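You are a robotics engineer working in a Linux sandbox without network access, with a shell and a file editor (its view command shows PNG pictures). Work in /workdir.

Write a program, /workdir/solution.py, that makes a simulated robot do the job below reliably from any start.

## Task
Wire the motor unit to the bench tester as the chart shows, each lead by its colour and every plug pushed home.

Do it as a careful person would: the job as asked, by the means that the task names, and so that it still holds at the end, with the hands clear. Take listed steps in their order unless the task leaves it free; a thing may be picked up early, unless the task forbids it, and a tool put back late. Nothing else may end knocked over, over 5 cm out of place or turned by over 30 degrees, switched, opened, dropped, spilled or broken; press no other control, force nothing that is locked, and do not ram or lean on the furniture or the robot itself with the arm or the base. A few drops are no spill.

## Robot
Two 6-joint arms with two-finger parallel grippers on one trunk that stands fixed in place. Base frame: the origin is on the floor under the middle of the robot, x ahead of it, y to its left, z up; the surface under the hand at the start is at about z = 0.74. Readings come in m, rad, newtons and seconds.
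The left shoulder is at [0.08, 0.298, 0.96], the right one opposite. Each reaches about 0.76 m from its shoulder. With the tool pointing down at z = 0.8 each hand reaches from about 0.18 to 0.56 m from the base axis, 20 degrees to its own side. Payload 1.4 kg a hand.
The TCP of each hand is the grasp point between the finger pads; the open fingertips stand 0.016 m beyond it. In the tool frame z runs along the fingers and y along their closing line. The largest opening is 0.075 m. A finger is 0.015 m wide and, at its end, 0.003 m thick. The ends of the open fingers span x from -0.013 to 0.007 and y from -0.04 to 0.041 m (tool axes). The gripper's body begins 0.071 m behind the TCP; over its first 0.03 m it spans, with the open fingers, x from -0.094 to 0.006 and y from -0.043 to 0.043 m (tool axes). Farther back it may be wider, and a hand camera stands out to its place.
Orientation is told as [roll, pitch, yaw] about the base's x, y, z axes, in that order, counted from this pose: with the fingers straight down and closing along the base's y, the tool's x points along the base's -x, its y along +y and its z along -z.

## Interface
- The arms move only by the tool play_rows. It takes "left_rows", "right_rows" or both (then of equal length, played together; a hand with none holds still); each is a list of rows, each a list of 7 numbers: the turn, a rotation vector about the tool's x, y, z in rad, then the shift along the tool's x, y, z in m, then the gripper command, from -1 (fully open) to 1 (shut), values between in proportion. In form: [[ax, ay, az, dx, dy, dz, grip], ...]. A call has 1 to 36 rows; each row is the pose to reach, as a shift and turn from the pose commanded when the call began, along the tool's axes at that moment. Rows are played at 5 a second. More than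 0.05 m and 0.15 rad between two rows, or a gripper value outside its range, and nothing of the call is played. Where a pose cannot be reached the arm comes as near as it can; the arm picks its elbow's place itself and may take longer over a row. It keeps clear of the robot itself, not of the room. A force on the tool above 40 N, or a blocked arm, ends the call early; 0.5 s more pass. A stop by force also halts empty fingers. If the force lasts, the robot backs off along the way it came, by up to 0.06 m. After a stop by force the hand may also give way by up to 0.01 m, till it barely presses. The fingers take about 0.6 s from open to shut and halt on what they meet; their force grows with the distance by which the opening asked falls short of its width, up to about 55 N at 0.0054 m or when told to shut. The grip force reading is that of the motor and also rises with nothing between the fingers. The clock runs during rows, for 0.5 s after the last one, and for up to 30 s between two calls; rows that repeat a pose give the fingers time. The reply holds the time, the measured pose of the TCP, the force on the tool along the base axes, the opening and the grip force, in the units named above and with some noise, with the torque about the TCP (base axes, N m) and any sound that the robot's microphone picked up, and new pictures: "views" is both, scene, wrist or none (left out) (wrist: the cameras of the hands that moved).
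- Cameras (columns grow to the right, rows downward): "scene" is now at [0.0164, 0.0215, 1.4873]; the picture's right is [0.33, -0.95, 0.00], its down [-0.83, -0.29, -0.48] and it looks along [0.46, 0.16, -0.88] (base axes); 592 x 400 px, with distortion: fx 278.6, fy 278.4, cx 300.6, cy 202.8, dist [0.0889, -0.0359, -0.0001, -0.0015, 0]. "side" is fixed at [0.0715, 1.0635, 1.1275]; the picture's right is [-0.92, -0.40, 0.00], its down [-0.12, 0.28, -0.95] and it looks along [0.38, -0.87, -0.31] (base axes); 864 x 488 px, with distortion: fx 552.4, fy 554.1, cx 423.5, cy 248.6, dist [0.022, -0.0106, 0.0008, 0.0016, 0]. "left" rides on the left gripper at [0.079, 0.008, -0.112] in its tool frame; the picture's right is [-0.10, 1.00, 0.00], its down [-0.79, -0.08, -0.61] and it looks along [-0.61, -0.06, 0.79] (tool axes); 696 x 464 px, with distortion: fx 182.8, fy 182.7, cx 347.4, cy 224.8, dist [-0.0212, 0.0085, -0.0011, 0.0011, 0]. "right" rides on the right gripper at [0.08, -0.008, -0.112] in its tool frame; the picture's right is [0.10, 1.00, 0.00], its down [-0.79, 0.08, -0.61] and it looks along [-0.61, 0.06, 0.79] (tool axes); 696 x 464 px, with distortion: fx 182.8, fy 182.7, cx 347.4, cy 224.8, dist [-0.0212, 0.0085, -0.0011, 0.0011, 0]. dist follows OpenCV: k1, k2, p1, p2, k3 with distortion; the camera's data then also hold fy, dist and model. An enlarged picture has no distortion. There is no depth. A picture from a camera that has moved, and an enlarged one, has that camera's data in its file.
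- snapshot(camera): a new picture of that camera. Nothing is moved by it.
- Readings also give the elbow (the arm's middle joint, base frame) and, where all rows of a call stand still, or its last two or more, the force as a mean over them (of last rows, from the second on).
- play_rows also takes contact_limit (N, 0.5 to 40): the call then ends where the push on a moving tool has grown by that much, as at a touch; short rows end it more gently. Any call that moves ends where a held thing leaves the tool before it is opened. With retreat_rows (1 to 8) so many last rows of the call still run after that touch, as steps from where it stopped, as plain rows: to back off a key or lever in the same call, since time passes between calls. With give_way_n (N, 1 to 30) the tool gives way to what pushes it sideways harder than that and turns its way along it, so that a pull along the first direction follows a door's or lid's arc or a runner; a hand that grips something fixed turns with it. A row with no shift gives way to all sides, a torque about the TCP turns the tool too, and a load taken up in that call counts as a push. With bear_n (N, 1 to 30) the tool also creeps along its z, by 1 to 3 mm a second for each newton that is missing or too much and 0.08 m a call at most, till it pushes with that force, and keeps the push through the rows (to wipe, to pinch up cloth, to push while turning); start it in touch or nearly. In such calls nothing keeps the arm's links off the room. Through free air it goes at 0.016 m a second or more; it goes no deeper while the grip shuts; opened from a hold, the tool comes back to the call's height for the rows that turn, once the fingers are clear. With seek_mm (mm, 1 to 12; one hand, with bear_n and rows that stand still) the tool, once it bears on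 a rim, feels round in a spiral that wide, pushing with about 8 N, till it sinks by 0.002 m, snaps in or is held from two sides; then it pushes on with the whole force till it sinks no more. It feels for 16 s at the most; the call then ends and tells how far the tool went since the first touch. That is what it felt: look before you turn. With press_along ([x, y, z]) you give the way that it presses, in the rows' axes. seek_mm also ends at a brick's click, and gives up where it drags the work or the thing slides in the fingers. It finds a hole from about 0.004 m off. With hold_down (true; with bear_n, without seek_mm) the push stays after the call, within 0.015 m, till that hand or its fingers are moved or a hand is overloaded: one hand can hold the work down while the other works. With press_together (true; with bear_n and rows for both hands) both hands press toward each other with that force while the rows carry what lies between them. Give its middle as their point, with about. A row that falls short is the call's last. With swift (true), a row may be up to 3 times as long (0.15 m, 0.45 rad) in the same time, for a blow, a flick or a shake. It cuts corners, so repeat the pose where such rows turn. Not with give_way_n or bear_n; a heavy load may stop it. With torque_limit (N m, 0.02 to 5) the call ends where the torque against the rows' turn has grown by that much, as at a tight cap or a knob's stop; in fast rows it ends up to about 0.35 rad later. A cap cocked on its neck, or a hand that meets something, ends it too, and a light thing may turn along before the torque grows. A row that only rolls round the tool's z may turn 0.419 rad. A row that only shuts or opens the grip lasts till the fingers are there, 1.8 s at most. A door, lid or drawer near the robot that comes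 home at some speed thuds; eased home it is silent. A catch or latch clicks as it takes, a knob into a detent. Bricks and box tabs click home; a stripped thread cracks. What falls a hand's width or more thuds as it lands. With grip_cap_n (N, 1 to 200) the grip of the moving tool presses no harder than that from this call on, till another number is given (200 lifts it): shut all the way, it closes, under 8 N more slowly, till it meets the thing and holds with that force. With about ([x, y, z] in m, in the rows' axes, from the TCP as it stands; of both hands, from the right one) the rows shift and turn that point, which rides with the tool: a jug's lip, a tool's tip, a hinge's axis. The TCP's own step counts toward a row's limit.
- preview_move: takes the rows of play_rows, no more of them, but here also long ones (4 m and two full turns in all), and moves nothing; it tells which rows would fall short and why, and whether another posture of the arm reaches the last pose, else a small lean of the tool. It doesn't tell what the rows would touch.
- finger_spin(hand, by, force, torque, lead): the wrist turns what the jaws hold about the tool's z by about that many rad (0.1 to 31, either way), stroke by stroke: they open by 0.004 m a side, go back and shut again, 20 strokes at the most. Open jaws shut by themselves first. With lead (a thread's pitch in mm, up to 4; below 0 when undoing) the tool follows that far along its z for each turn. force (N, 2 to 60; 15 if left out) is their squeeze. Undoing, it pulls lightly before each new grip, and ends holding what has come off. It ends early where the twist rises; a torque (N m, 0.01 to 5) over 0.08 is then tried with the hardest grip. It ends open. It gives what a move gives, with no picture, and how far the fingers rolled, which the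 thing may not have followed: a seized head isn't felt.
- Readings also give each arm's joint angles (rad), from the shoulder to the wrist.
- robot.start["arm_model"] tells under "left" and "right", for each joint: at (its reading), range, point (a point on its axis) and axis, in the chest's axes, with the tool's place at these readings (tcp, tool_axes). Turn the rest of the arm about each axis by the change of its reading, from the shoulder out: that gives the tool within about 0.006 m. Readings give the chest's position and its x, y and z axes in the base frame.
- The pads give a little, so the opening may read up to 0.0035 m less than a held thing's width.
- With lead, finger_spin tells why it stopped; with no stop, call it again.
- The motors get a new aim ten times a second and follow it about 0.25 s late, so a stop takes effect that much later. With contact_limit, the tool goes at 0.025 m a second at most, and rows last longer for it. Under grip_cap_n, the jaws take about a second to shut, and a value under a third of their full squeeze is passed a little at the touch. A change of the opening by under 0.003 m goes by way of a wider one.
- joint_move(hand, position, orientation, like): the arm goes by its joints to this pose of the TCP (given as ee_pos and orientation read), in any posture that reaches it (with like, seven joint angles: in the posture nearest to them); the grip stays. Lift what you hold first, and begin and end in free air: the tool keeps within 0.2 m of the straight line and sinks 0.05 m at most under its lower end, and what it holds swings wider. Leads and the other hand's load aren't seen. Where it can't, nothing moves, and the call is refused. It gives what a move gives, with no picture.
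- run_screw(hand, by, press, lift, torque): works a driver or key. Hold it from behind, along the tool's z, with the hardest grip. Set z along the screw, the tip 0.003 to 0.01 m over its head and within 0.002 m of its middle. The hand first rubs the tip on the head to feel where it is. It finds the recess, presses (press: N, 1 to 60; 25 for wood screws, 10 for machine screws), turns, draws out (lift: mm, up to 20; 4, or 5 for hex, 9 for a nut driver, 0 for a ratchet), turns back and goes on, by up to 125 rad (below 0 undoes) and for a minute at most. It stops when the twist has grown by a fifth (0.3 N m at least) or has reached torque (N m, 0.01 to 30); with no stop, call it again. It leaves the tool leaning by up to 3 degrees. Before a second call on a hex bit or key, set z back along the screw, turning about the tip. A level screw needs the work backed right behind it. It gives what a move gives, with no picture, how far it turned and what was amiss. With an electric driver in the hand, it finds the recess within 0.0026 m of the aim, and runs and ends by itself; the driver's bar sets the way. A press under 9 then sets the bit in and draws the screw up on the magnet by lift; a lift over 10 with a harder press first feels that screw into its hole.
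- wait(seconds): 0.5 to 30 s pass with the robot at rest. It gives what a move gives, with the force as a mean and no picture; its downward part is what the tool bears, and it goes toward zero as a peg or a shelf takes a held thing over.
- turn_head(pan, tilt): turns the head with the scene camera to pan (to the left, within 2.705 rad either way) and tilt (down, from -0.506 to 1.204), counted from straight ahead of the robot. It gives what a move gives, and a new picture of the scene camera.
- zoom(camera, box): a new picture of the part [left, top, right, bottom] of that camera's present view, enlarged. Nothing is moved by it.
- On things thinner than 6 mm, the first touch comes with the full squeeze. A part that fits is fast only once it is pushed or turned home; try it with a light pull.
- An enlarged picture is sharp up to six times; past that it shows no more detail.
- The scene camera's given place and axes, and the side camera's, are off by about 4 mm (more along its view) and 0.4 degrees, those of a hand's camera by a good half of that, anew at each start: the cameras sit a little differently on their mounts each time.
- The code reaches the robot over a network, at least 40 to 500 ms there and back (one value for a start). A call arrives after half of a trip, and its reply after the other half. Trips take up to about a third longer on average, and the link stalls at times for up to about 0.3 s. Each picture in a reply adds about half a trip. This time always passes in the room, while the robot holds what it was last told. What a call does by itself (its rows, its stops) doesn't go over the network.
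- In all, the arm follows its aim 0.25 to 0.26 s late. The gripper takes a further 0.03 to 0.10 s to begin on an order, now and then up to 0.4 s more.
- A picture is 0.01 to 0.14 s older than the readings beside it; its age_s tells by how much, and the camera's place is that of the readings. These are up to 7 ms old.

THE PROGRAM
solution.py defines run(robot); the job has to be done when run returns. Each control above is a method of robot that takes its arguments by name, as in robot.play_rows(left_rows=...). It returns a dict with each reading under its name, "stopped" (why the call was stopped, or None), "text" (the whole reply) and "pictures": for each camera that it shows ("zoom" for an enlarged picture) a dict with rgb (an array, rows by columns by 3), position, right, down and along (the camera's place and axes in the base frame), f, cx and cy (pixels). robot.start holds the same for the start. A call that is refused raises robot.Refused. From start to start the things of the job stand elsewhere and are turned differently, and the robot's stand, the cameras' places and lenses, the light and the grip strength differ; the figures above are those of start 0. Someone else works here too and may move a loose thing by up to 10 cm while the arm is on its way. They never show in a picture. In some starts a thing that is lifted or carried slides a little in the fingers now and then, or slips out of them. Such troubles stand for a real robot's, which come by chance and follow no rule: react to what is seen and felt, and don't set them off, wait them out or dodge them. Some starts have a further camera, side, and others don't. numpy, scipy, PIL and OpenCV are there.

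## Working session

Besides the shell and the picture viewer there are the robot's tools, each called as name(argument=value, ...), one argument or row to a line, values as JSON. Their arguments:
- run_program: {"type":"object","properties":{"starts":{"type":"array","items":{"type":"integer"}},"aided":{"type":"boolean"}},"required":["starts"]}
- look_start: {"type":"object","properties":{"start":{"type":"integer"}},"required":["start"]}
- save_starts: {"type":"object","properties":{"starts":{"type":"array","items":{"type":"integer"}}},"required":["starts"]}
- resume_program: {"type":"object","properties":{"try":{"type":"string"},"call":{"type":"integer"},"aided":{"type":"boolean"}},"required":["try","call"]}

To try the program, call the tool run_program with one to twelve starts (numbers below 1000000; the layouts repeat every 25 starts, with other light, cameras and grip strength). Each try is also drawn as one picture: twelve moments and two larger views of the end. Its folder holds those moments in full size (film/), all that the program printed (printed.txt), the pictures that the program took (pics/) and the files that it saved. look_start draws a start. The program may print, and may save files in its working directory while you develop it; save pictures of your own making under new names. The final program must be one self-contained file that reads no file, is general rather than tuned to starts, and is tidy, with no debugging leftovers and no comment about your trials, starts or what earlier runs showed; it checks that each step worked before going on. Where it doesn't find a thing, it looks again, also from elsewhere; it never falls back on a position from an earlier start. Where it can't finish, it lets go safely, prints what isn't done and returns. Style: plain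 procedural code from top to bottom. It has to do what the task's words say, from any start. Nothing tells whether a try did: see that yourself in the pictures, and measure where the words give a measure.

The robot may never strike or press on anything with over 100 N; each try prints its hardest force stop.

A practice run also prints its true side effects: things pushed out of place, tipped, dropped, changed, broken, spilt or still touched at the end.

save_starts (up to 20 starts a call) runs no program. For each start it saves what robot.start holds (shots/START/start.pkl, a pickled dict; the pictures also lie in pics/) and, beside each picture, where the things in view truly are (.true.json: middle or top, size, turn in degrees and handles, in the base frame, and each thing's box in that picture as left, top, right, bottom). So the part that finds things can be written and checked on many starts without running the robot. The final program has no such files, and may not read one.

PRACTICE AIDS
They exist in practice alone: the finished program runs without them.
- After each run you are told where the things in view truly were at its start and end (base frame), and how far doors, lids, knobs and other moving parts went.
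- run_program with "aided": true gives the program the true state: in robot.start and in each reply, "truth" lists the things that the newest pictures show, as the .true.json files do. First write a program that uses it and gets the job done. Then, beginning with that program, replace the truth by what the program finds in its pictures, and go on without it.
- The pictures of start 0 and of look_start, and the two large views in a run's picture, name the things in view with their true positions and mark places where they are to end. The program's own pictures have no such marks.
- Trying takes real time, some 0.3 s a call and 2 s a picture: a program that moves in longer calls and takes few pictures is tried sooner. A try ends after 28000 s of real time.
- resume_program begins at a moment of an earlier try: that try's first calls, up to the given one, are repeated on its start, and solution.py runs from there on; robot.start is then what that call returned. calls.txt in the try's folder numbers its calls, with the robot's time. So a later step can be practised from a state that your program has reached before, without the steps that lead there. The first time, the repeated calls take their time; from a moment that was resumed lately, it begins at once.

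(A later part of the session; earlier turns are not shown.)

```bash
cd /workdir && sed -n 330,760p solution.py
```

```text
                guess = at_height(pic, middle, TABLE_Z + PLUG_RADIUS - 0.012 * pitch), direction(heading(level), pitch)
                centre, axis, fit = fit_plug(pic, colour, *guess, [0.01, 0.01, doubt_up, 0.4, 0.08])
                if fit > 0.52:
                    plugs.append((centre, axis))
                    blobs_taken.append(middle)
                    break
    return plugs


def lying_cable(pic, colour, middle, reach):
    """Stretches of the cable of that colour within reach of a place, each told like a plug."""
    rows, cols = np.nonzero(colour_mask(pic, colour, 0.85))
    points = at_height(pic, np.column_stack([cols, rows]), TABLE_Z + CABLE_RADIUS)[:, :2]
    points, stretches = points[np.linalg.norm(points - middle[:2], axis=1) < reach], []
    for seed in 0.012 * np.unique(np.round(points / 0.012), axis=0):
        near = points[np.linalg.norm(points - seed, axis=1) < 0.015]
        if len(near) > 20:
            spread, axes = np.linalg.eigh(np.cov(near.T))
            if spread[0] < CABLE_RADIUS ** 2 and spread[1] > 0.0065 ** 2:
                stretches.append((np.append(near.mean(0), TABLE_Z + PLUG_RADIUS), np.append(axes[:, 1], 0)))
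    return stretches


# ---------------------------------------------------------------- seeing the chart and the boxes

def read_chart(pic):
    """The colours of the chart's upper and lower row of dots, from left to right, or None."""
    dots, colours = [], []
    for colour in HUES:
        mask = np.pad(colour_mask(pic, colour)[2:-2, 2:-2], 2)
        depth = blur(cv2.distanceTransform(mask, cv2.DIST_L2, 5), 0.8)
        for _ in range(8):
            place, radius = peak(depth)
            if radius < 0.0035 * pic['f'] / 1.1:
                break
            cv2.circle(depth, tuple(int(v) for v in place.round()), int(3 * radius), 0, -1)
            dots.append(place)
            colours.append(colour)
    dots, rows = np.array(dots), []
    for row in rows_of_four(dots, 0.12):
        run = dots[row[3]] - dots[row[0]]
        if len({colours[k] for k in row}) == 4 and run[0] > max(2 * abs(run[1]), 0.08 * pic['f']):
            rows.append(row)
    if len(rows) != 2:
        return None
    upper, lower = sorted(rows, key=lambda row: dots[row, 1].mean())
    return [colours[k] for k in upper], [colours[k] for k in lower]


def socket_rows(pic):
    """Each row of four sockets in a head picture, as four places from left to right."""
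    light, size = grey(pic), 0.002 * pic['f']
    dip = blur(light, 2 * size) - blur(light, 0.6 * size)
    rows, cols = np.nonzero((dip == cv2.dilate(dip, np.ones((5, 5)))) & (dip > 2))
    if len(rows) < 4:
        return []
    places = at_height(pic, np.column_stack([cols, rows]), SOCKET_Z)
    angles = np.linspace(0, 2 * np.pi, 16, endpoint=False)
    circle = np.column_stack([0 * angles, np.cos(angles), np.sin(angles)])
    ring, hole = (sample(blur(light, 0.6), project(pic, places[:, None] + r * circle)) for r in (0.0062, 0.001))
    score = (ring.mean(1) - hole.mean(1)) / (ring.std(1) + 0.05 * ring.mean(1) + 1e-6)
    places = places[score > 3.2]
    found = []
    for row in rows_of_four(places, 0.05):
        step = (places[row[0]] - places[row[3]]) / 3
        if abs(np.linalg.norm(step) / SOCKET_PITCH - 1) < 0.1 and step[1] > 0.8 * SOCKET_PITCH:
            found.append(places[row])
    return found


def face_grid(span, step):
    return np.stack(np.meshgrid(np.arange(span[1], span[0] - step / 2, -step),
                                np.arange(span[3], span[2] - step / 2, -step)), -1)


def face_view(pic, face, span, step):
    """A part of the face as it would look from straight ahead."""
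    return sample(grey(pic), project(pic, face_points(face, face_grid(span, step))))


def face_of_sockets(pic, sockets):
    """The face on which four sockets lie; each hole is centred by its symmetry."""
    for _ in range(3):
        axes = frame_along(unit(np.cross(sockets[0] - sockets[3], UP)))
        centred = []
        for place in sockets:
            view = face_view(pic, (place, axes), (-0.011, 0.011, -0.011, 0.011), 2e-4)
            mirrored = view[::-1, ::-1][12:-12, 12:-12].copy()
            half = len(mirrored) // 2
            disc = cv2.circle(np.zeros_like(mirrored), (half, half), half, 1, -1)
            shift = peak(cv2.matchTemplate(view, mirrored, cv2.TM_CCOEFF_NORMED, mask=disc))[0] - 12
            centred.append(face_points((place, axes), -shift * 1e-4))
        sockets = at_height(pic, project(pic, centred), SOCKET_Z)
    scale = 3 * SOCKET_PITCH / np.linalg.norm(sockets[0] - sockets[3])
    return pic['position'] + scale * (sockets.mean(0) - pic['position']), axes


def learn_box(pic, sockets):
    """Keep a box's face and its marked spots, so that a hand camera can find its place by them."""
    face = face_of_sockets(pic, sockets)
    view = face_view(pic, face, FACE_SPAN, FACE_PIXEL)
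    image = np.log(blur(view, 1.0) + 8)
    marked = np.pad(cv2.cornerMinEigenVal(image, 2 * PATCH - 3, 3)[PATCH:-PATCH, PATCH:-PATCH], PATCH)
    spots, faintest = [], 0.03 * marked.max()
    while marked.max() > faintest:
        row, col = np.unravel_index(marked.argmax(), marked.shape)
        spots.append((col, row))
        cv2.circle(marked, (int(col), int(row)), 12, 0, -1)
    spots = np.array(spots)
    drawn = face_grid(FACE_SPAN, FACE_PIXEL)[spots[:, 1], spots[:, 0]]
    # The print lies a little behind the sockets' rings, which shifts it in a slanting view.
    slant = (face_points(face, drawn) - pic['position']) @ face[1]
    printed = np.hypot(np.abs(drawn[:, :1] - SOCKET_Y).min(1), drawn[:, 1]) > 0.015
    true = drawn + RING_PROUD * printed[:, None] * slant[:, 1:] / slant[:, :1]
    rings = np.median(sample(grey(pic), project(pic, [[socket_place(face, k) + 0.007 * UP for k in range(4)]])))
    return {'face': face, 'image': image, 'spots': spots, 'drawn': drawn, 'true': true,
            'shade': np.median(view) / rings}


def spot_scores(pic, box, face, reach, stride=1):
    """For each spot of the box, how well it matches at each shift within reach."""
    span = np.array(FACE_SPAN) + reach * FACE_PIXEL * np.array([-1, 1, -1, 1])
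    view = cv2.GaussianBlur(face_view(pic, face, span, FACE_PIXEL), (0, 0), 0.5, sigmaY=1.2)
    view, scores = np.log(blur(view, 1.0) + 8), []
    for col, row in box['spots'] - PATCH:
        wide, size = 2 * (PATCH + reach) + 1, 2 * PATCH + 1
        area = view[row:row + wide:stride, col:col + wide:stride].copy()
        patch = box['image'][row:row + size:stride, col:col + size:stride].copy()
        scores.append(cv2.matchTemplate(area, patch, cv2.TM_CCOEFF_NORMED))
    return scores


def see_face(pic, box, guess):
    """Where the box's face is according to this hand picture, or None if it isn't recognised."""
    eye = pic['position']
    votes = sum(cv2.dilate(np.clip(scores - 0.6, 0, 1) ** 2, np.ones((7, 7)))
                for scores in spot_scores(pic, box, guess, 100, 2))
    face = face_points(guess, (100 - 2 * peak(blur(votes, 2))[0]) * FACE_PIXEL), guess[1]

    def moved(x):
        return eye + turn(x[3:]) @ (face[0] - eye) + x[:3], turn(x[3:]) @ face[1]

    def misses(x):
        origin, axes = moved(x)
        hits = eye + sights * ((origin - eye) @ axes[:, 0] / (sights @ axes[:, 0]))[:, None]
        return (hits - origin) @ axes[:, 1:] - box['true'][matched]

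    def residuals(x):
        miss, (origin, axes) = misses(x) / softness, moved(x)
        size = np.linalg.norm(miss, axis=1, keepdims=True) + 1e-9
        return np.concatenate([(miss * np.sqrt(np.log1p(size ** 2)) / size).ravel(),
                               turn_between(guess[1], axes) / 0.1, (origin - guess[0]) / 0.03])

    for reach, softness in ((24, 2e-3), (14, 1e-3), (8, 4e-4), (4, 2e-4), (3, 2e-4)):
        shifts, scores = map(np.array, zip(*map(peak, spot_scores(pic, box, face, reach))))
        matched = scores > 0.82
        if matched.sum() < 12:
            return None
        sights = unit(face_points(face, (box['drawn'] - (shifts - reach) * FACE_PIXEL)[matched]) - eye)
        x = least_squares(residuals, np.zeros(6), x_scale=[1e-3] * 3 + [1e-2] * 3, max_nfev=30).x
        agreeing = np.sum(np.linalg.norm(misses(x), axis=1) < 4e-4)
        face = moved(x)
    return face if agreeing >= 20 else None


# ---------------------------------------------------------------- moving and looking

def begin(robot):
    """All that is known about the robot and the job; every step is handed this."""
    start = robot.start
    bot = {'robot': robot, 'now': start, 'heard': '', 'head': None, 'views': dict(start['pictures']),
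           'arms': start['arm_model'], 'aim': {}, 'grip': {}, 'mount': {}, 'mount_error': {'scene': np.zeros(3)},
           'parked': {}, 'boxes': {}, 'jobs': []}
    for hand in SIDE:
        place, axes = bot['aim'][hand] = pose(bot, hand)
        view = bot['views'][hand]
        bot['mount'][hand] = np.array([view['position'] - place, view['right'], view['down'], view['along']]) @ axes
        bot['mount_error'][hand], bot['grip'][hand], bot['parked'][hand] = np.zeros(3), OPEN, False
    return bot


def order(bot, control, **arguments):
    reply = getattr(bot['robot'], control)(**arguments)
    if 'left_ee_pos' in reply:
        bot['now'] = reply
    bot['heard'] += ''.join(line for line in reply['text'].split('\n') if line.startswith('heard'))
    return reply


def pose(bot, hand):
    return np.array(bot['now'][hand + '_ee_pos']), tool_axes(*bot['now'][hand + '_orientation'])


def row_to(bot, hand, place, axes):
    start, start_axes = bot['aim'][hand]
    row = [*turn_between(start_axes, axes) @ start_axes, *(place - start) @ start_axes, bot['grip'][hand]]
    return [float(value) for value in row]


def travel(bot, hand, poses, step=0.02, **limits):
    """Move the hand straight from pose to pose, by `step` a row. False if it didn't get there."""
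    path = [bot['aim'][hand]]
    for place, axes in poses:
        start, start_axes = path[-1]
        swing = turn_between(start_axes, axes)
        count = int(max(np.linalg.norm(place - start) / step, np.linalg.norm(swing) / min(0.14, 25 * step))) + 1
        path += [(start + part * (place - start), turn(part * swing) @ start_axes)
                 for part in np.arange(1, count + 1) / count]
    path = path[1:] + path[-1:]
    bot['parked'][hand] = False
    for first in range(0, len(path), 36):
        piece = path[first:first + 36]
        reply = order(bot, 'play_rows', **{hand + '_rows': [row_to(bot, hand, *each) for each in piece]}, **limits)
        if reply['stopped'] or 'out of reach' in reply['text']:
            bot['aim'][hand] = pose(bot, hand)
            return False
        bot['aim'][hand] = piece[-1]
    return True


def steer(bot, hand, place, axes):
    """The aim that should bring the hand to a pose, given how far the soft joints trail now."""
    (aim, aim_axes), (now, now_axes) = bot['aim'][hand], pose(bot, hand)
    return aim + place - now, axes @ now_axes.T @ aim_axes


def set_grip(bot, hand, grip):
    bot['grip'][hand] = grip
    reply = order(bot, 'play_rows', **{hand + '_rows': [row_to(bot, hand, *bot['aim'][hand])] * 3})
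    if reply['stopped']:
        bot['aim'][hand] = pose(bot, hand)


def holds_barrel(bot, hand):
    return 0.0105 < bot['now'][hand + '_grip_width'] < 0.017


def in_reach(bot, hand, poses):
    reply = order(bot, 'preview_move', **{hand + '_rows': [row_to(bot, hand, *each) for each in poses]})
    return 'short' not in reply['text']


def raised(bot, hand, rise, lean=0.2):
    """The hand's pose that much higher, on a way that leans from the boxes or from the robot."""
    place, axes = bot['aim'][hand]
    return place + [np.clip(OPEN_GROUND_X - place[0], -lean * rise, lean * rise), 0, rise], axes


def park(bot, hand):
    """Take the empty hand up and out to its side, clear of the head's view."""
    place, orientation = np.array([0.12, 0.62 * SIDE[hand], 1.05]), [0.0, -0.3, 1.3 * SIDE[hand]]
    for lean in (0.2, 0.5, 1.0):
        if bot['parked'][hand]:
            return
        bot['grip'][hand] = OPEN
        way = [raised(bot, hand, max(0.0, 0.93 - bot['aim'][hand][0][2]), lean), (place, tool_axes(*orientation))]
        bot['parked'][hand] = travel(bot, hand, way, 0.04)
        if not bot['parked'][hand] and pose(bot, hand)[0][2] > 0.91:
            with suppress(bot['robot'].Refused):
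                reply = order(bot, 'joint_move', hand=hand, position=place.tolist(), orientation=orientation)
                bot['aim'][hand], bot['parked'][hand] = pose(bot, hand), not reply['stopped']


def arm_chain(arm, angles):
    """The tool's pose and each joint's axis and pivot, in the chest's axes."""
    axes, offset, spindles, pivots = np.eye(3), np.zeros(3), [], []
    for joint in JOINTS:
        spindle, pivot = unit(np.array(arm['axis'][joint])), np.array(arm['point'][joint])
        spindles.append(axes @ spindle)
        pivots.append(axes @ pivot + offset)
        swing = turn(spindle * (angles[joint] - arm['at'][joint]))
        axes, offset = axes @ swing, offset + axes @ (pivot - swing @ pivot)
    return axes @ arm['tcp'] + offset, axes @ np.array(arm['tool_axes']).T, np.array(spindles), np.array(pivots)


def leaning(bot, hand, aim, force, point):
    """The aim at which the soft joints press with that force at a point of the tool, and not aside."""
    angles = np.array(bot['now'][hand + '_joint angles'])
    place, axes, spindles, pivots = arm_chain(bot['arms'][hand], angles)
    angles[JOINTS] += np.cross(spindles, place + axes @ point - pivots) @ force / JOINT_STIFFNESS
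    bent, bent_axes, _, _ = arm_chain(bot['arms'][hand], angles)
    return aim[0] + bent - place, bent_axes @ axes.T @ aim[1]


def face_head(bot, head_pose):
    if bot['head'] != head_pose:
        bot['views']['scene'] = order(bot, 'turn_head', pan=head_pose[0], tilt=head_pose[1])['pictures']['scene']
        bot['head'] = head_pose


def look(bot, camera, point, span):
    """An enlarged picture that shows about `span` across at the point."""
    view, axes = dict(bot['views'][camera]), np.eye(3)
    if camera in SIDE:
        place, axes = pose(bot, camera)
        offset, view['right'], view['down'], view['along'] = bot['mount'][camera] @ axes.T
        view['position'] = place + offset
    size = np.array(view['rgb'].shape[1::-1])
    half = size / 2 * np.clip(span * pixels_per_metre(view, point) / size[0], 1 / 6, 0.9)
    middle = np.clip(project(view, point), half, size - half)
    box = [int(edge) for edge in np.concatenate([middle - half, middle + half])]
    pic = order(bot, 'zoom', camera=camera, box=box)['pictures']['zoom']
    return dict(pic, position=pic['position'] - axes @ bot['mount_error'][camera])


def fingertips_off(bot, hand, pic):
    """How far from their true place the open fingertips seem to be in the picture; zero if not seen."""
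    (place, axes), opening = pose(bot, hand), bot['now'][hand + '_grip_width']
    light, tips = np.log(blur(pic['rgb'].max(2), 0.7) + 8), []
    for side in (-1, 1):
        corners = project(pic, place + (FINGERTIP + [0, opening / 2, 0]) * [1, side, 1] @ axes.T)
        half = int(0.007 * pixels_per_metre(pic, place + axes @ FINGERTIP[0]))
        drawn = np.full((2 * half + 1, 2 * half + 1), 255, np.uint8)
        cv2.fillPoly(drawn, [np.int32(16 * (corners - corners[0] + half))], 0, cv2.LINE_AA, 4)
        wedge = blur(drawn, 0.7) - blur(drawn, 6)
        tips.append(peak(cv2.matchTemplate(light - blur(light, 6), wedge, cv2.TM_CCOEFF_NORMED))[0] + half)
    sights = rays(pic, tips)
    sights /= (sights @ (sights.mean(0) @ axes * [1, 0, 1] @ axes.T))[:, None]
    across = sights[1] - sights[0]
    if across @ axes[:, 1] <= 0.9995 * np.linalg.norm(across):
        return np.zeros(3)
    off = pic['position'] + sights.mean(0) * opening / np.linalg.norm(across) - place - axes @ FINGERTIP[0]
    return off if np.linalg.norm(off) < 0.01 else np.zeros(3)


# ---------------------------------------------------------------- what the head finds

def find_boxes(bot):
    """Find both rows of sockets; the dark box is the motor unit, the pale one the tester."""
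    for head_pose in HEAD_POSES:
        face_head(bot, head_pose)
        for y in (0.38, -0.12, 0.13, 0.63, -0.37):
            for sockets in socket_rows(look(bot, 'scene', np.array([0.5, y, SOCKET_Z]), 0.6)):
                if any(np.linalg.norm(box['face'][0] - sockets.mean(0)) < 0.1 for box in bot['boxes'].values()):
                    continue
                pic = look(bot, 'scene', sockets.mean(0), 0.3)
                for close in socket_rows(pic)[:1]:
                    box = learn_box(pic, close)
                    name = 'motor unit' if box['shade'] < 0.75 else 'tester'
                    bot['boxes'][name] = dict(box, height=BOX_HEIGHT[name], by_hand={})
            if len(bot['boxes']) == 2:
                level_head(bot)
                return True
    return False


def level_head(bot):
    """Correct the head camera's height by the height at which it sees the sockets."""
    bot['mount_error']['scene'] = (between_boxes(bot)[2] - SOCKET_Z) * UP
    for box in bot['boxes'].values():
        box['face'] = box['face'][0] - bot['mount_error']['scene'], box['face'][1]


def between_boxes(bot):
    return np.mean([box['face'][0] for box in bot['boxes'].values()], 0)


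def find_chart(bot):
    for head_pose in HEAD_POSES:
        face_head(bot, head_pose)
        for y, span in ((-0.05, 0.7), (-0.05, 0.45), (0.35, 0.7), (-0.45, 0.7)):
            rows = read_chart(look(bot, 'scene', between_boxes(bot) + [0.25, y, 0.11], span))
            if rows:
                return rows
    return None


def list_jobs(bot, motor_colours, tester_colours):
    """One job for each socket. Each box is filled from its inner end outward, so that no plug
    has to be carried across a cable that already hangs from it."""
    motor_is_left = bot['boxes']['motor unit']['face'][0][1] > bot['boxes']['tester']['face'][0][1]
    for name, colours in (('motor unit', motor_colours), ('tester', tester_colours)):
        hand = 'left' if motor_is_left == (name == 'motor unit') else 'right'
        for socket in ((3, 2, 1, 0) if hand == 'left' else (0, 1, 2, 3)):
            box = bot['boxes'][name]
            bot['jobs'].append({'name': name, 'box': box, 'socket': socket, 'colour': colours[socket], 'hand': hand,
                                'state': 'out', 'held': None, 'tries': 0, 'failed': [],
                                'near': box['face'][0] + [-0.12, 0.14 * SIDE[hand], -0.035]})


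def other_end(bot, job):
    return next(each for each in bot['jobs'] if each['colour'] == job['colour'] and each is not job)


def plugs_by_head(bot, pic, colour):
    """Loose plugs only: those in a socket seem to lie behind the face."""
    return [plug for plug in lying_plugs(pic, colour, 0.001, [0.0]) if plug[0][0] < between_boxes(bot)[0] + 0.12
            and all(box_distance(box, plug[0][None]) > 0.004 for box in bot['boxes'].values())]


def find_plug(bot, job):
    """The job's plug and the head picture that shows it, or None: near where it was, else anywhere."""
    middle, side = between_boxes(bot), SIDE[job['hand']]
    other_is_in = other_end(bot, job)['state'] != 'out'
    for head_pose in HEAD_POSES[:3]:
        face_head(bot, head_pose)
        spots = [(job['near'], 0.5)] + [(middle + [-0.12, y * side, -0.035], 0.65) for y in (0.35, 0.05, 0.6, -0.3)]
        for spot, span in spots:
            pic = look(bot, 'scene', spot, span)
            plugs = [plug for plug in plugs_by_head(bot, pic, job['colour'])
                     if other_is_in or (plug[0][1] - middle[1]) * side > -0.05]
            if plugs:
                plug = max(plugs, key=lambda plug: plug[0][1] * side)
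                job['near'] = plug[0]
                return plug, with_others(pic, job['colour'])
    return None


def with_others(pic, colour):
    """The picture with a mask of the leads of all other colours."""
    return dict(pic, others=sum(colour_mask(pic, other) for other in HUES if other != colour).astype(np.float32))


def clutter(pic, plug):
    """How much of the ground that the fingers need is covered by other leads."""
    ground = np.stack(np.meshgrid(np.linspace(-0.022, 0.016, 20), np.linspace(-0.02, 0.02, 21), [0.0]), -1)[:, :, 0]
    return sample(pic['others'], project(pic, plug[0] - 0.004 * UP + ground @ frame_along(plug[1]).T)).mean()


def check_sockets(bot):
    """Set each job to 'home', 'proud' or 'out' by what the head sees."""
    face_head(bot, HEAD_POSES[0])
    for name, box in bot['boxes'].items():
        face, inward = box['face'], box['face'][1][:, 0]
        pic = look(bot, 'scene', face[0] - 0.015 * inward, 0.3)
        for job in (job for job in bot['jobs'] if job['name'] == name):
            seat = socket_place(face, job['socket']) - (PIN_TIP - PIN_LENGTH) * inward
            centre, axis, fit = fit_plug(pic, job['colour'], seat, inward, [0.005, 0.002, 0.0003, 0.05, 0.03])
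            off = (centre - seat) @ face[1]
            is_in = fit > 0.4 and abs(off[1]) < 0.003 and axis @ inward > 0.97
            job['state'] = 'out' if not is_in else 'home' if off[0] > -0.002 else 'proud'
```

```bash
cd /workdir && sed -n 760,1214p solution.py
```

```text
            job['state'] = 'out' if not is_in else 'home' if off[0] > -0.002 else 'proud'
            job['seen'] = centre, axis


# ---------------------------------------------------------------- taking a plug

def block_distance(points, low, high):
    return np.linalg.norm(np.maximum(np.maximum(low - points, points - high), 0), axis=1).min()


def box_distance(box, points, face=None):
    origin, axes = face or box['face']
    return block_distance((points - origin) @ axes, np.array([0, -BOX_HALF_WIDTH, -0.1]),
                          np.array([BOX_DEPTH, BOX_HALF_WIDTH, TABLE_Z + box['height'] - SOCKET_Z]))


def clearance(bot, place, axes):
    """How far a hand at that pose stays from the boxes and from the plugs that are in."""
    points = place + HAND_POINTS @ axes.T
    gaps = [box_distance(box, points) for box in bot['boxes'].values()]
    for job in bot['jobs']:
        if job['state'] != 'out':
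            face = job['box']['face']
            gaps.append(block_distance((points - socket_place(face, job['socket'])) @ face[1],
                                       np.array([-0.04, -0.008, -0.008]), np.array([0, 0.008, 0.008])))
    return min(gaps)


def grasp_pose(plug, grasp, above=0.0):
    """The hand's pose with the fingertips beside the plug or its cable, just clear of the table."""
    (centre, axis), (twist, tilt, along, aside) = plug, grasp
    yaw, tilt = heading(axis) + twist, tilt + np.clip(np.arcsin(axis[2]), -0.5, 0.07) * np.cos(twist)
    rise = FINGER_REACH * np.cos(tilt) + max(0.006 * np.sin(tilt), -0.012 * np.sin(tilt)) - PLUG_RADIUS + 0.0007
    back = FINGER_REACH * np.sin(tilt) + 0.27 * tilt * above
    place = centre + turn(heading(axis) * UP) @ [along, aside, rise + above] - back * direction(yaw)
    return place, tool_axes(0, -tilt, yaw)


def barrel_grasps(pic, plug, turns):
    """Grasps on the barrel. Beside another lead they are set off, so that a finger comes down between the two."""
    left = frame_along(plug[1])[:, 1]
    aside = min((0.0, 0.008, -0.008), key=lambda off: clutter(pic, (plug[0] + off * left, plug[1])) + 3 * abs(off))
    return [(twist, tilt, 0.001, aside) for twist, tilt in turns]


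def cable_grasps(pic, colour, plug):
    """A list of grasps for each stretch of the plug's cable, the free and near stretches first."""
    stretches = [each for each in lying_cable(pic, colour, plug[0], 0.15) if np.linalg.norm(each[0] - plug[0]) > 0.036]
    stretches.sort(key=lambda each: np.linalg.norm(each[0] - plug[0]) + clutter(pic, each))
    lists = []
    for centre, axis in stretches[::2]:
        bend = (heading(axis) - heading(plug[1]) + np.pi / 2) % np.pi - np.pi / 2
        place = (centre - plug[0]) @ turn(heading(plug[1]) * UP)
        # A tilted fingertip meets the table a little short of where it would meet a barrel.
        lists.append([(bend + twist, tilt, *(place + 0.007 * tilt * direction(bend + twist))[:2])
                      for twist, tilt in MOVING_TURNS])
    return lists


def clear_grasps(bot, plug, grasps):
    """The grasps that don't point backward and keep the hand off the boxes, those with room to spare first."""
    grasps = [grasp for grasp in grasps if np.cos(heading(plug[1]) + grasp[0]) > -0.6]
    gaps = [min(clearance(bot, *grasp_pose(plug, grasp, above)) for above in (0.0, 0.03, 0.06)) for grasp in grasps]
    return [grasp for gap, grasp in sorted(zip(gaps, grasps), key=lambda each: each[0] < 0.012) if gap > 0.006]


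def can_reach(bot, hand, plug, grasp):
    """Whether the hand can go down to the plug in that grasp, with some turn and shift to spare."""
    way = [grasp_pose(plug, grasp, OVER_BOXES)]
    for twist, outward in product((0.05, -0.05), (0.006, -0.006)):
        moved = plug[0] + outward * direction(heading(plug[0] - [0, 0.3 * SIDE[hand], 0])), turn(twist * UP) @ plug[1]
        way += [steer(bot, hand, *grasp_pose(moved, grasp, above)) for above in (0.075, 0.0, 0.075)]
    return in_reach(bot, hand, way)


def hover(bot, hand, colour, plug, grasp):
    """Bring the open hand over the plug. Gives the plug as the hand camera sees it, or None."""
    bot['grip'][hand], high = OPEN, grasp_pose(plug, grasp, OVER_BOXES)
    travel(bot, hand, [high], 0.04)
    if np.linalg.norm(pose(bot, hand)[0] - high[0]) > 0.07 or not travel(bot, hand, [grasp_pose(plug, grasp, 0.075)]):
        return None
    pic = look(bot, hand, plug[0], 0.2)
    # The wrist's unknown bend makes the bench seem higher or lower, and a bent cable can hold the plug nose down.
    for height in plug[0][2] + np.array([0, 0.015, -0.015, 0.03]):
        rise = (height - TABLE_Z - PLUG_RADIUS) * UP
        for centre, axis in lying_plugs(dict(pic, position=pic['position'] - rise), colour, 0.012, [0.0, -0.35]):
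            if np.linalg.norm(centre + rise - plug[0]) < 0.05 and np.cos(heading(axis) - heading(plug[1])) > 0.94:
                return centre + rise, axis
    return None


def approach(bot, hand, colour, plug, grasps):
    """Hover in the first grasp that is in reach of the plug, also where the hand camera then sees it.
    Gives that grasp, None if there is none, and what hover gives."""
    for grasp in clear_grasps(bot, plug, grasps):
        if can_reach(bot, hand, plug, grasp):
            plug = hover(bot, hand, colour, plug, grasp)
            if plug is None or can_reach(bot, hand, plug, grasp):
                return grasp, plug
    return None, None


def holds_cable(bot, hand, colour):
    """Whether the shut fingers have a cable between them, and none of another colour."""
    place, axes = pose(bot, hand)
    slit = place + np.linspace(FINGERTIP[0], [0.0055, 0, -0.025], 60) @ axes.T
    pic = with_others(look(bot, hand, slit[20], 0.08), colour)
    wrong = sample(cv2.dilate(pic['others'], np.ones((1, 15))), project(pic, slit[None])).sum()
    return 0.001 < bot['now'][hand + '_grip_width'] < 0.01 and wrong < 4


def take_hold(bot, hand, colour, plug, grasp):
    """From the hover, bring the fingers round the barrel or its tail by the hand camera and shut them.
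    Gives the plug's centre and axis in the tool's frame, or None if it isn't held."""
    if not travel(bot, hand, [steer(bot, hand, *grasp_pose(plug, grasp, 0.022))], 0.005, contact_limit=18):
        return None
    pic = look(bot, hand, plug[0], 0.08)
    error, free_force = fingertips_off(bot, hand, pic), bot['now'][hand + '_force'][2]
    bot['mount_error'][hand] += error @ pose(bot, hand)[1]
    pic, plug = dict(pic, position=pic['position'] - error), (plug[0] - error, plug[1])
    stopped, leeway = False, np.array([0, grasp[3] / 2, 0])
    for heights in ((0.018, 0.0), (0.0,), (0.0,), ()):
        *seen, fit = refit_plug(pic, colour, *plug, [0.005, 0.005, 0.005, 0.15, 0.06])
        centre, axis = plug = seen if fit > 0.35 else plug
        place, axes = pose(bot, hand)
        off = np.abs((grasp_pose(plug, grasp)[0] - place) @ frame_along(axis) - leeway) - np.abs(leeway)
        touching = stopped or bot['now'][hand + '_force'][2] > free_force + 4
        if fit <= 0.35 or touching or not heights or np.all(off < [0.004, 0.004, 0.0015]):
            break
        way_down = [steer(bot, hand, *grasp_pose(plug, grasp, above)) for above in heights]
        stopped = not travel(bot, hand, way_down, 0.003, contact_limit=14)
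        pic = look(bot, hand, plug[0], 0.08)
    if np.any(off > [0.008, 0.007, 0.005]):
        return None
    set_grip(bot, hand, SHUT)
    # The pads bring the plug into the plane between them.
    held = {'hand': hand, 'centre': (centre - place) @ axes * [1, 0, 1], 'axis': unit(axis @ axes * [1, 0, 1])}
    is_held = holds_cable(bot, hand, colour) if grasp in TAIL_GRASPS else holds_barrel(bot, hand)
    return held if is_held else None


def pinch_cable(bot, hand, colour, plug, grasp):
    """From the hover, set the fingertips on the table on both sides of the cable and shut them.
    Gives what take_hold gives."""
    for above in (0.022, 0.012):
        travel(bot, hand, [steer(bot, hand, *grasp_pose(plug, grasp, above))], 0.005, contact_limit=18)
    rows = [[0.0] * 6 + [OPEN]] * 10 + [[0.0] * 6 + [SHUT]] * 5
    order(bot, 'play_rows', **{hand + '_rows': rows}, bear_n=3, press_along=(-UP @ pose(bot, hand)[1]).tolist())
    place, axes = bot['aim'][hand] = pose(bot, hand)
    bot['grip'][hand], held = SHUT, {'hand': hand, 'centre': (plug[0] - place) @ axes, 'axis': plug[1] @ axes}
    return held if holds_cable(bot, hand, colour) else None


def let_go(bot, hand):
    set_grip(bot, hand, EASED)
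    travel(bot, hand, [raised(bot, hand, 0.03)], 0.01)


def way_to_lay(bot, held, place, axes):
    """The poses that lift the held plug clear and lay it on the table with the hand at that pose.
    One that hangs by its cable touches down first, and the cable is laid out behind it."""
    (now, now_axes), ahead = bot['aim'][held['hand']], axes @ held['centre'] * [1, 1, 0]
    high = max(now[2], place[2] + 0.045 + np.linalg.norm(ahead))
    return [(np.append(now[:2], high), now_axes), (np.append((place + ahead)[:2], high), axes),
            (place + 0.3 * ahead + 0.04 * UP, axes), (place + 0.003 * UP, axes)]


def put_down(bot, hand, way):
    travel(bot, hand, way[:-1])
    travel(bot, hand, way[-1:], 0.005, contact_limit=12)
    let_go(bot, hand)


def free_spots(bot, job, pic):
    """Places for a plug in front of its box, best first: bare, and with little slack in the cable."""
    side, face, other = SIDE[job['hand']], job['box']['face'], other_end(bot, job)
    anchor = other['near'] if other['held'] else socket_place(other['box']['face'], other['socket'])
    tied = other['held'] or other['state'] != 'out'

    def cost(spot):
        span = np.linalg.norm(spot[0] - anchor)
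        cramped = clearance(bot, *grasp_pose(spot, SQUARE_GRASP)) < 0.02
        return (3 * clutter(pic, spot) + cramped + bool(tied and span > LEAD_SPAN) - 0.5 * span
                + 0.5 * abs(face[0][0] - 0.1 - spot[0][0]))

    return sorted([(np.array([face[0][0] - x, face[0][1] + y * side, TABLE_Z + PLUG_RADIUS]), direction(yaw * side))
                   for x in np.arange(0.06, 0.16, 0.015) for y in np.arange(-0.1, 0.2, 0.015)
                   for yaw in (0.7, 1.0)], key=cost)


def ways_to_take(job, plug, pic, failures):
    """The ways to take a plug as (hand, purpose, grasps), best first: ready for its socket, or else
    just so that it can be moved: by its barrel, by the tail just behind it or by its cable."""
    ways = [(job['hand'], 'plug in', barrel_grasps(pic, plug, PLUGGING_TURNS))] if failures < 2 else []
    for hand in sorted(SIDE, key=lambda hand: hand != job['hand']):
        ways += [(hand, 'move', barrel_grasps(pic, plug, MOVING_TURNS))] if failures < 3 else []
        ways += [(hand, 'move', TAIL_GRASPS)] if failures < 4 else []
        ways += [(hand, 'drag', grasps) for grasps in cable_grasps(pic, job['colour'], plug)]
    return ways


def pick_up(bot, job, plug, pic):
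    """Make one try for the plug, in the best way that can be done and hasn't failed at this place."""
    failed = [grasp for place, grasp in job['failed'] if np.linalg.norm(place - plug[0]) < 0.01]
    busy = [each['held']['hand'] for each in bot['jobs'] if each['held']]
    for hand, purpose, grasps in ways_to_take(job, plug, pic, len(failed)):
        if hand in busy:
            continue
        untried = [grasp for grasp in grasps
                   if not any(np.allclose(grasp, each, 0, [0.1, 0.1, 0.015, 0.015]) for each in failed)]
        grasp, seen = approach(bot, hand, job['colour'], plug, untried)
        if grasp is None:
            park(bot, hand)
            continue
        if purpose == 'drag':
            held = seen and pinch_cable(bot, hand, job['colour'], seen, grasp)
        else:
            held = seen and take_hold(bot, hand, job['colour'], seen, grasp)
        if held:
            job['held'] = dict(held, spots=[] if purpose == 'plug in' else free_spots(bot, job, pic))
        else:
            job['failed'].append((plug[0], grasp))
            let_go(bot, hand)
            park(bot, hand)
        return
    job['failed'] = []


def lay_clear(bot, job):
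    """Lay a plug that is held in a makeshift way on the best free spot that the hand can reach."""
    hand, centre = job['held']['hand'], job['held']['centre']
    place, axes = bot['aim'][hand]
    now = heading(axes @ job['held']['axis'])
    for spot, part in product(job['held']['spots'][::20], (1.0, 0.6, 0.0)):
        swing = np.clip((heading(spot[1]) - now + np.pi) % (2 * np.pi) - np.pi, -2, 2)
        turned = turn(part * swing * UP) @ axes
        goal = place + (spot[0] - job['near'] + (axes - turned) @ centre) * [1, 1, 0]
        way = way_to_lay(bot, job['held'], goal, turned)
        if in_reach(bot, hand, way):
            put_down(bot, hand, way)
            job.update(near=spot[0], failed=[])
            return
    let_go(bot, hand)


# ---------------------------------------------------------------- plugging it in

def sight(bot, job, held):
    """Look at the held plug and its socket. Updates `held` and gives the pin's tip from the
    socket's mouth, in the face's axes; None if either isn't seen."""
    hand, box = job['hand'], job['box']
    if not holds_barrel(bot, hand):
        return None
    place, axes = pose(bot, hand)
    centre, axis = place + axes @ held['centre'], axes @ held['axis']
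    for span in (0.125, 0.2):
        pic = look(bot, hand, centre + 0.004 * UP, span)
        face = see_face(pic, box, box['by_hand'].get(hand, box['face']))
        if face:
            break
    centre, axis, fit = refit_plug(pic, job['colour'], centre, axis, [0.003, 0.003, 0.003, 0.03, 0.1], True)
    if face is None or fit < 0.36:
        return None
    box['by_hand'][hand] = face
    held.update(centre=(centre - place) @ axes, axis=axis @ axes)
    return (centre + PIN_TIP * axis - socket_place(face, job['socket'])) @ face[1]


def lined_up(job, held, axes, gap):
    """The hand's pose, turned least from `axes`, with the pin square to its socket and `gap` short of it."""
    face = job['box']['by_hand'].get(job['hand'], job['box']['face'])
    inward = face[1][:, 0]
    axes = turn(np.cross(axes @ held['axis'], inward)) @ axes
    return socket_place(face, job['socket']) - (gap + PIN_TIP) * inward - axes @ held['centre'], axes


def sits_well(bot, job, held):
    """Whether the plug lies so in the fingers that it can go home without the hand meeting anything."""
    place, axes = lined_up(job, held, pose(bot, job['hand'])[1], -PIN_LENGTH)
    room = box_distance(job['box'], place + HAND_POINTS @ axes.T, job['box']['by_hand'][job['hand']])
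    return room > 0.001 and abs(np.arcsin(held['axis'][0]) + TILT) < 0.22 and np.linalg.norm(held['centre']) < 0.022


def line_up(bot, job, held):
    """Bring the pin's tip just short of the socket's mouth. Gives the tip as sight does, or None."""
    hand, last_gap = job['hand'], None
    for _ in range(8):
        tip = sight(bot, job, held)
        if tip is None or not sits_well(bot, job, held):
            return None
        aside = np.linalg.norm(tip[1:])
        if last_gap == 0.003 and tip[0] > -0.006 and aside < 0.0015:
            break
        last_gap = 0.003 if tip[0] > -0.02 and aside < 0.008 else 0.012
        place, axes = steer(bot, hand, *lined_up(job, held, pose(bot, hand)[1], last_gap))
        inward = job['box']['by_hand'][hand][1][:, 0]
        if aside < 0.003:
            place += 0.25 * job['box']['by_hand'][hand][1][:, 1:] @ tip[1:]
        # Coming from behind each time leaves the joints' friction as it will be in the push.
        if not travel(bot, hand, [(place - 0.007 * inward, axes), (place, axes)], 0.005 if aside < 0.008 else 0.01):
            return None
    else:
        return sight(bot, job, held)
    return tip


def push_home(bot, job, held, tip):
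    """Push the pin in, harder by stages, till it snaps home; True if it did, else the hand backs off."""
    hand = job['hand']
    inward, (start, axes) = job['box']['by_hand'][hand][1][:, 0], bot['aim'][hand]
    mouth, at_rest, bot['heard'] = start - tip[0] * inward, np.array(bot['now'][hand + '_force']), ''

    def pushing(depth, push=0 * UP):
        return leaning(bot, hand, (mouth + depth * inward, axes), push, held['centre'])

    moving = travel(bot, hand, [pushing(max(0.004, tip[0])), pushing(0.008, 5 * inward)], 0.002)
    push = 12 * inward
    for wanted in (None, 17, 20, 23):
        tip = sight(bot, job, held) if moving and 'snap' not in bot['heard'] else None
        if tip is None or tip[0] < 0.0035 or np.linalg.norm(tip[1:]) > 0.003:
            break
        if wanted:
            push = push + 0.8 * (wanted * inward + bot['now'][hand + '_force'] - at_rest)
        moving = travel(bot, hand, [pushing(0.011, push)], 0.005)
    travel(bot, hand, [pushing(0.0105)], 0.007)
    if 'snap' not in bot['heard']:
        travel(bot, hand, [pushing(-0.012)], 0.005)
    return 'snap' in bot['heard']


def plug_in(bot, job):
    """Take the held plug to its socket and leave it there, or else back on the table."""
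    hand, held, picked = job['hand'], job['held'], bot['aim'][job['hand']]
    inward = job['box']['face'][1][:, 0]
    place, axes = lined_up(job, held, tool_axes(0, -TILT, heading(inward)), 0.022 if job['box']['by_hand'] else 0.04)
    over = place + 0.03 * UP - 0.015 * inward
    lifted = np.append(picked[0][:2], over[2])
    lifted -= max(0.0, (lifted - over) @ inward) * inward * 0.5
    if travel(bot, hand, [(picked[0] + 0.02 * UP, picked[1]), (lifted, picked[1]), (over, axes), (place, axes)]):
        for _ in range(4):
            tip = line_up(bot, job, held)
            if tip is None:
                break
            if push_home(bot, job, held, tip):
                job['state'] = 'home'
                break
    if job['state'] == 'out' and holds_barrel(bot, hand):
        place, axes = bot['aim'][hand]
        travel(bot, hand, [(place - 0.015 * inward, axes)])
        put_down(bot, hand, way_to_lay(bot, held, *picked))
    else:
        let_go(bot, hand)


def deliver(bot, job):
    if job['held']['spots']:
        lay_clear(bot, job)
    else:
        plug_in(bot, job)
    park(bot, job['held']['hand'])
    job['held'] = None


def push_again(bot, job):
    """Take hold of a plug that stands proud of its socket and push it home."""
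    hand = job['hand']
    plug = hover(bot, hand, job['colour'], job['seen'], SQUARE_GRASP)
    held = plug and take_hold(bot, hand, job['colour'], plug, SQUARE_GRASP)
    if held:
        tip = sight(bot, job, held)
        for _ in range(3):
            if tip is None or push_home(bot, job, held, tip):
                break
            tip = line_up(bot, job, held)
    let_go(bot, hand)
    park(bot, hand)


# ---------------------------------------------------------------- the job

def take_next(bot, jobs, most_tries):
    """Take hold of the first of the jobs' plugs that lies free, or else of the least covered one.
    Gives its job, or None once no job is left that may still be tried."""
    while jobs := [job for job in jobs if job['state'] == 'out' and job['tries'] < most_tries]:
        found = []
        for job in jobs:
            seen = find_plug(bot, job)
            if seen is None:
                job['tries'] += 4
                continue
            found.append((clutter(seen[1], seen[0]), job, *seen))
            if found[-1][0] < 0.02:
                break
        if found:
            _, job, plug, pic = min(found, key=lambda each: each[0])
            job['tries'] += 1
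            pick_up(bot, job, plug, pic)
            if job['held']:
                return job
    return None


def slack_given(job):
    """How far toward the lead's other end a held plug goes next."""
    way = (job['near'] - socket_place(job['box']['face'], job['socket']))[1] * SIDE[job['hand']]
    return -1.0 if job['held']['spots'] else way


def wire_front_leads(bot):
    """The two leads nearest the bench's edge could slide off it, so one end is held while the
    other is moved. The end that gives the cable more slack goes first."""
    found = [job for job in bot['jobs'] if job['hand'] == 'left' and find_plug(bot, job)]
    for front in sorted(found, key=lambda job: job['near'][0])[:2]:
        while ends := [job for job in (front, other_end(bot, front)) if job['held'] or take_next(bot, [job], 4)]:
            deliver(bot, max(ends, key=slack_given))


def wire(bot):
    """Do the job. Gives what is left undone, as a list of sentences."""
    if not find_boxes(bot):
        return ['nothing is wired: the sockets of the motor unit and the tester were not both found']
    chart = find_chart(bot)
    if chart is None:
        return ['nothing is wired: the chart could not be read']
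    list_jobs(bot, *chart)
    wire_front_leads(bot)
    for most_tries in (4, 8, 12):
        for name in bot['boxes']:
            while job := take_next(bot, [job for job in bot['jobs'] if job['name'] == name], most_tries):
                deliver(bot, job)
        check_sockets(bot)
        proud = [job for job in bot['jobs'] if job['state'] == 'proud']
        for job in proud:
            push_again(bot, job)
        if proud:
            check_sockets(bot)
        if all(job['state'] == 'home' for job in bot['jobs']):
            break
    return [f"the {job['colour']} plug is not home in socket {job['socket'] + 1} from the left of the {job['name']}"
            for job in bot['jobs'] if job['state'] != 'home']


def run(robot):
    bot = begin(robot)
    try:
        for hand in SIDE:
            park(bot, hand)
        undone = wire(bot)
    except robot.Refused as refusal:
        undone = [f'the wiring is unfinished: the robot refused a call ({refusal})']
        for hand in SIDE:
            if not bot['parked'][hand]:
                let_go(bot, hand)
                park(bot, hand)
    print('\n'.join('Not done: ' + line for line in undone) or 'All four leads are wired as the chart shows.')
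```

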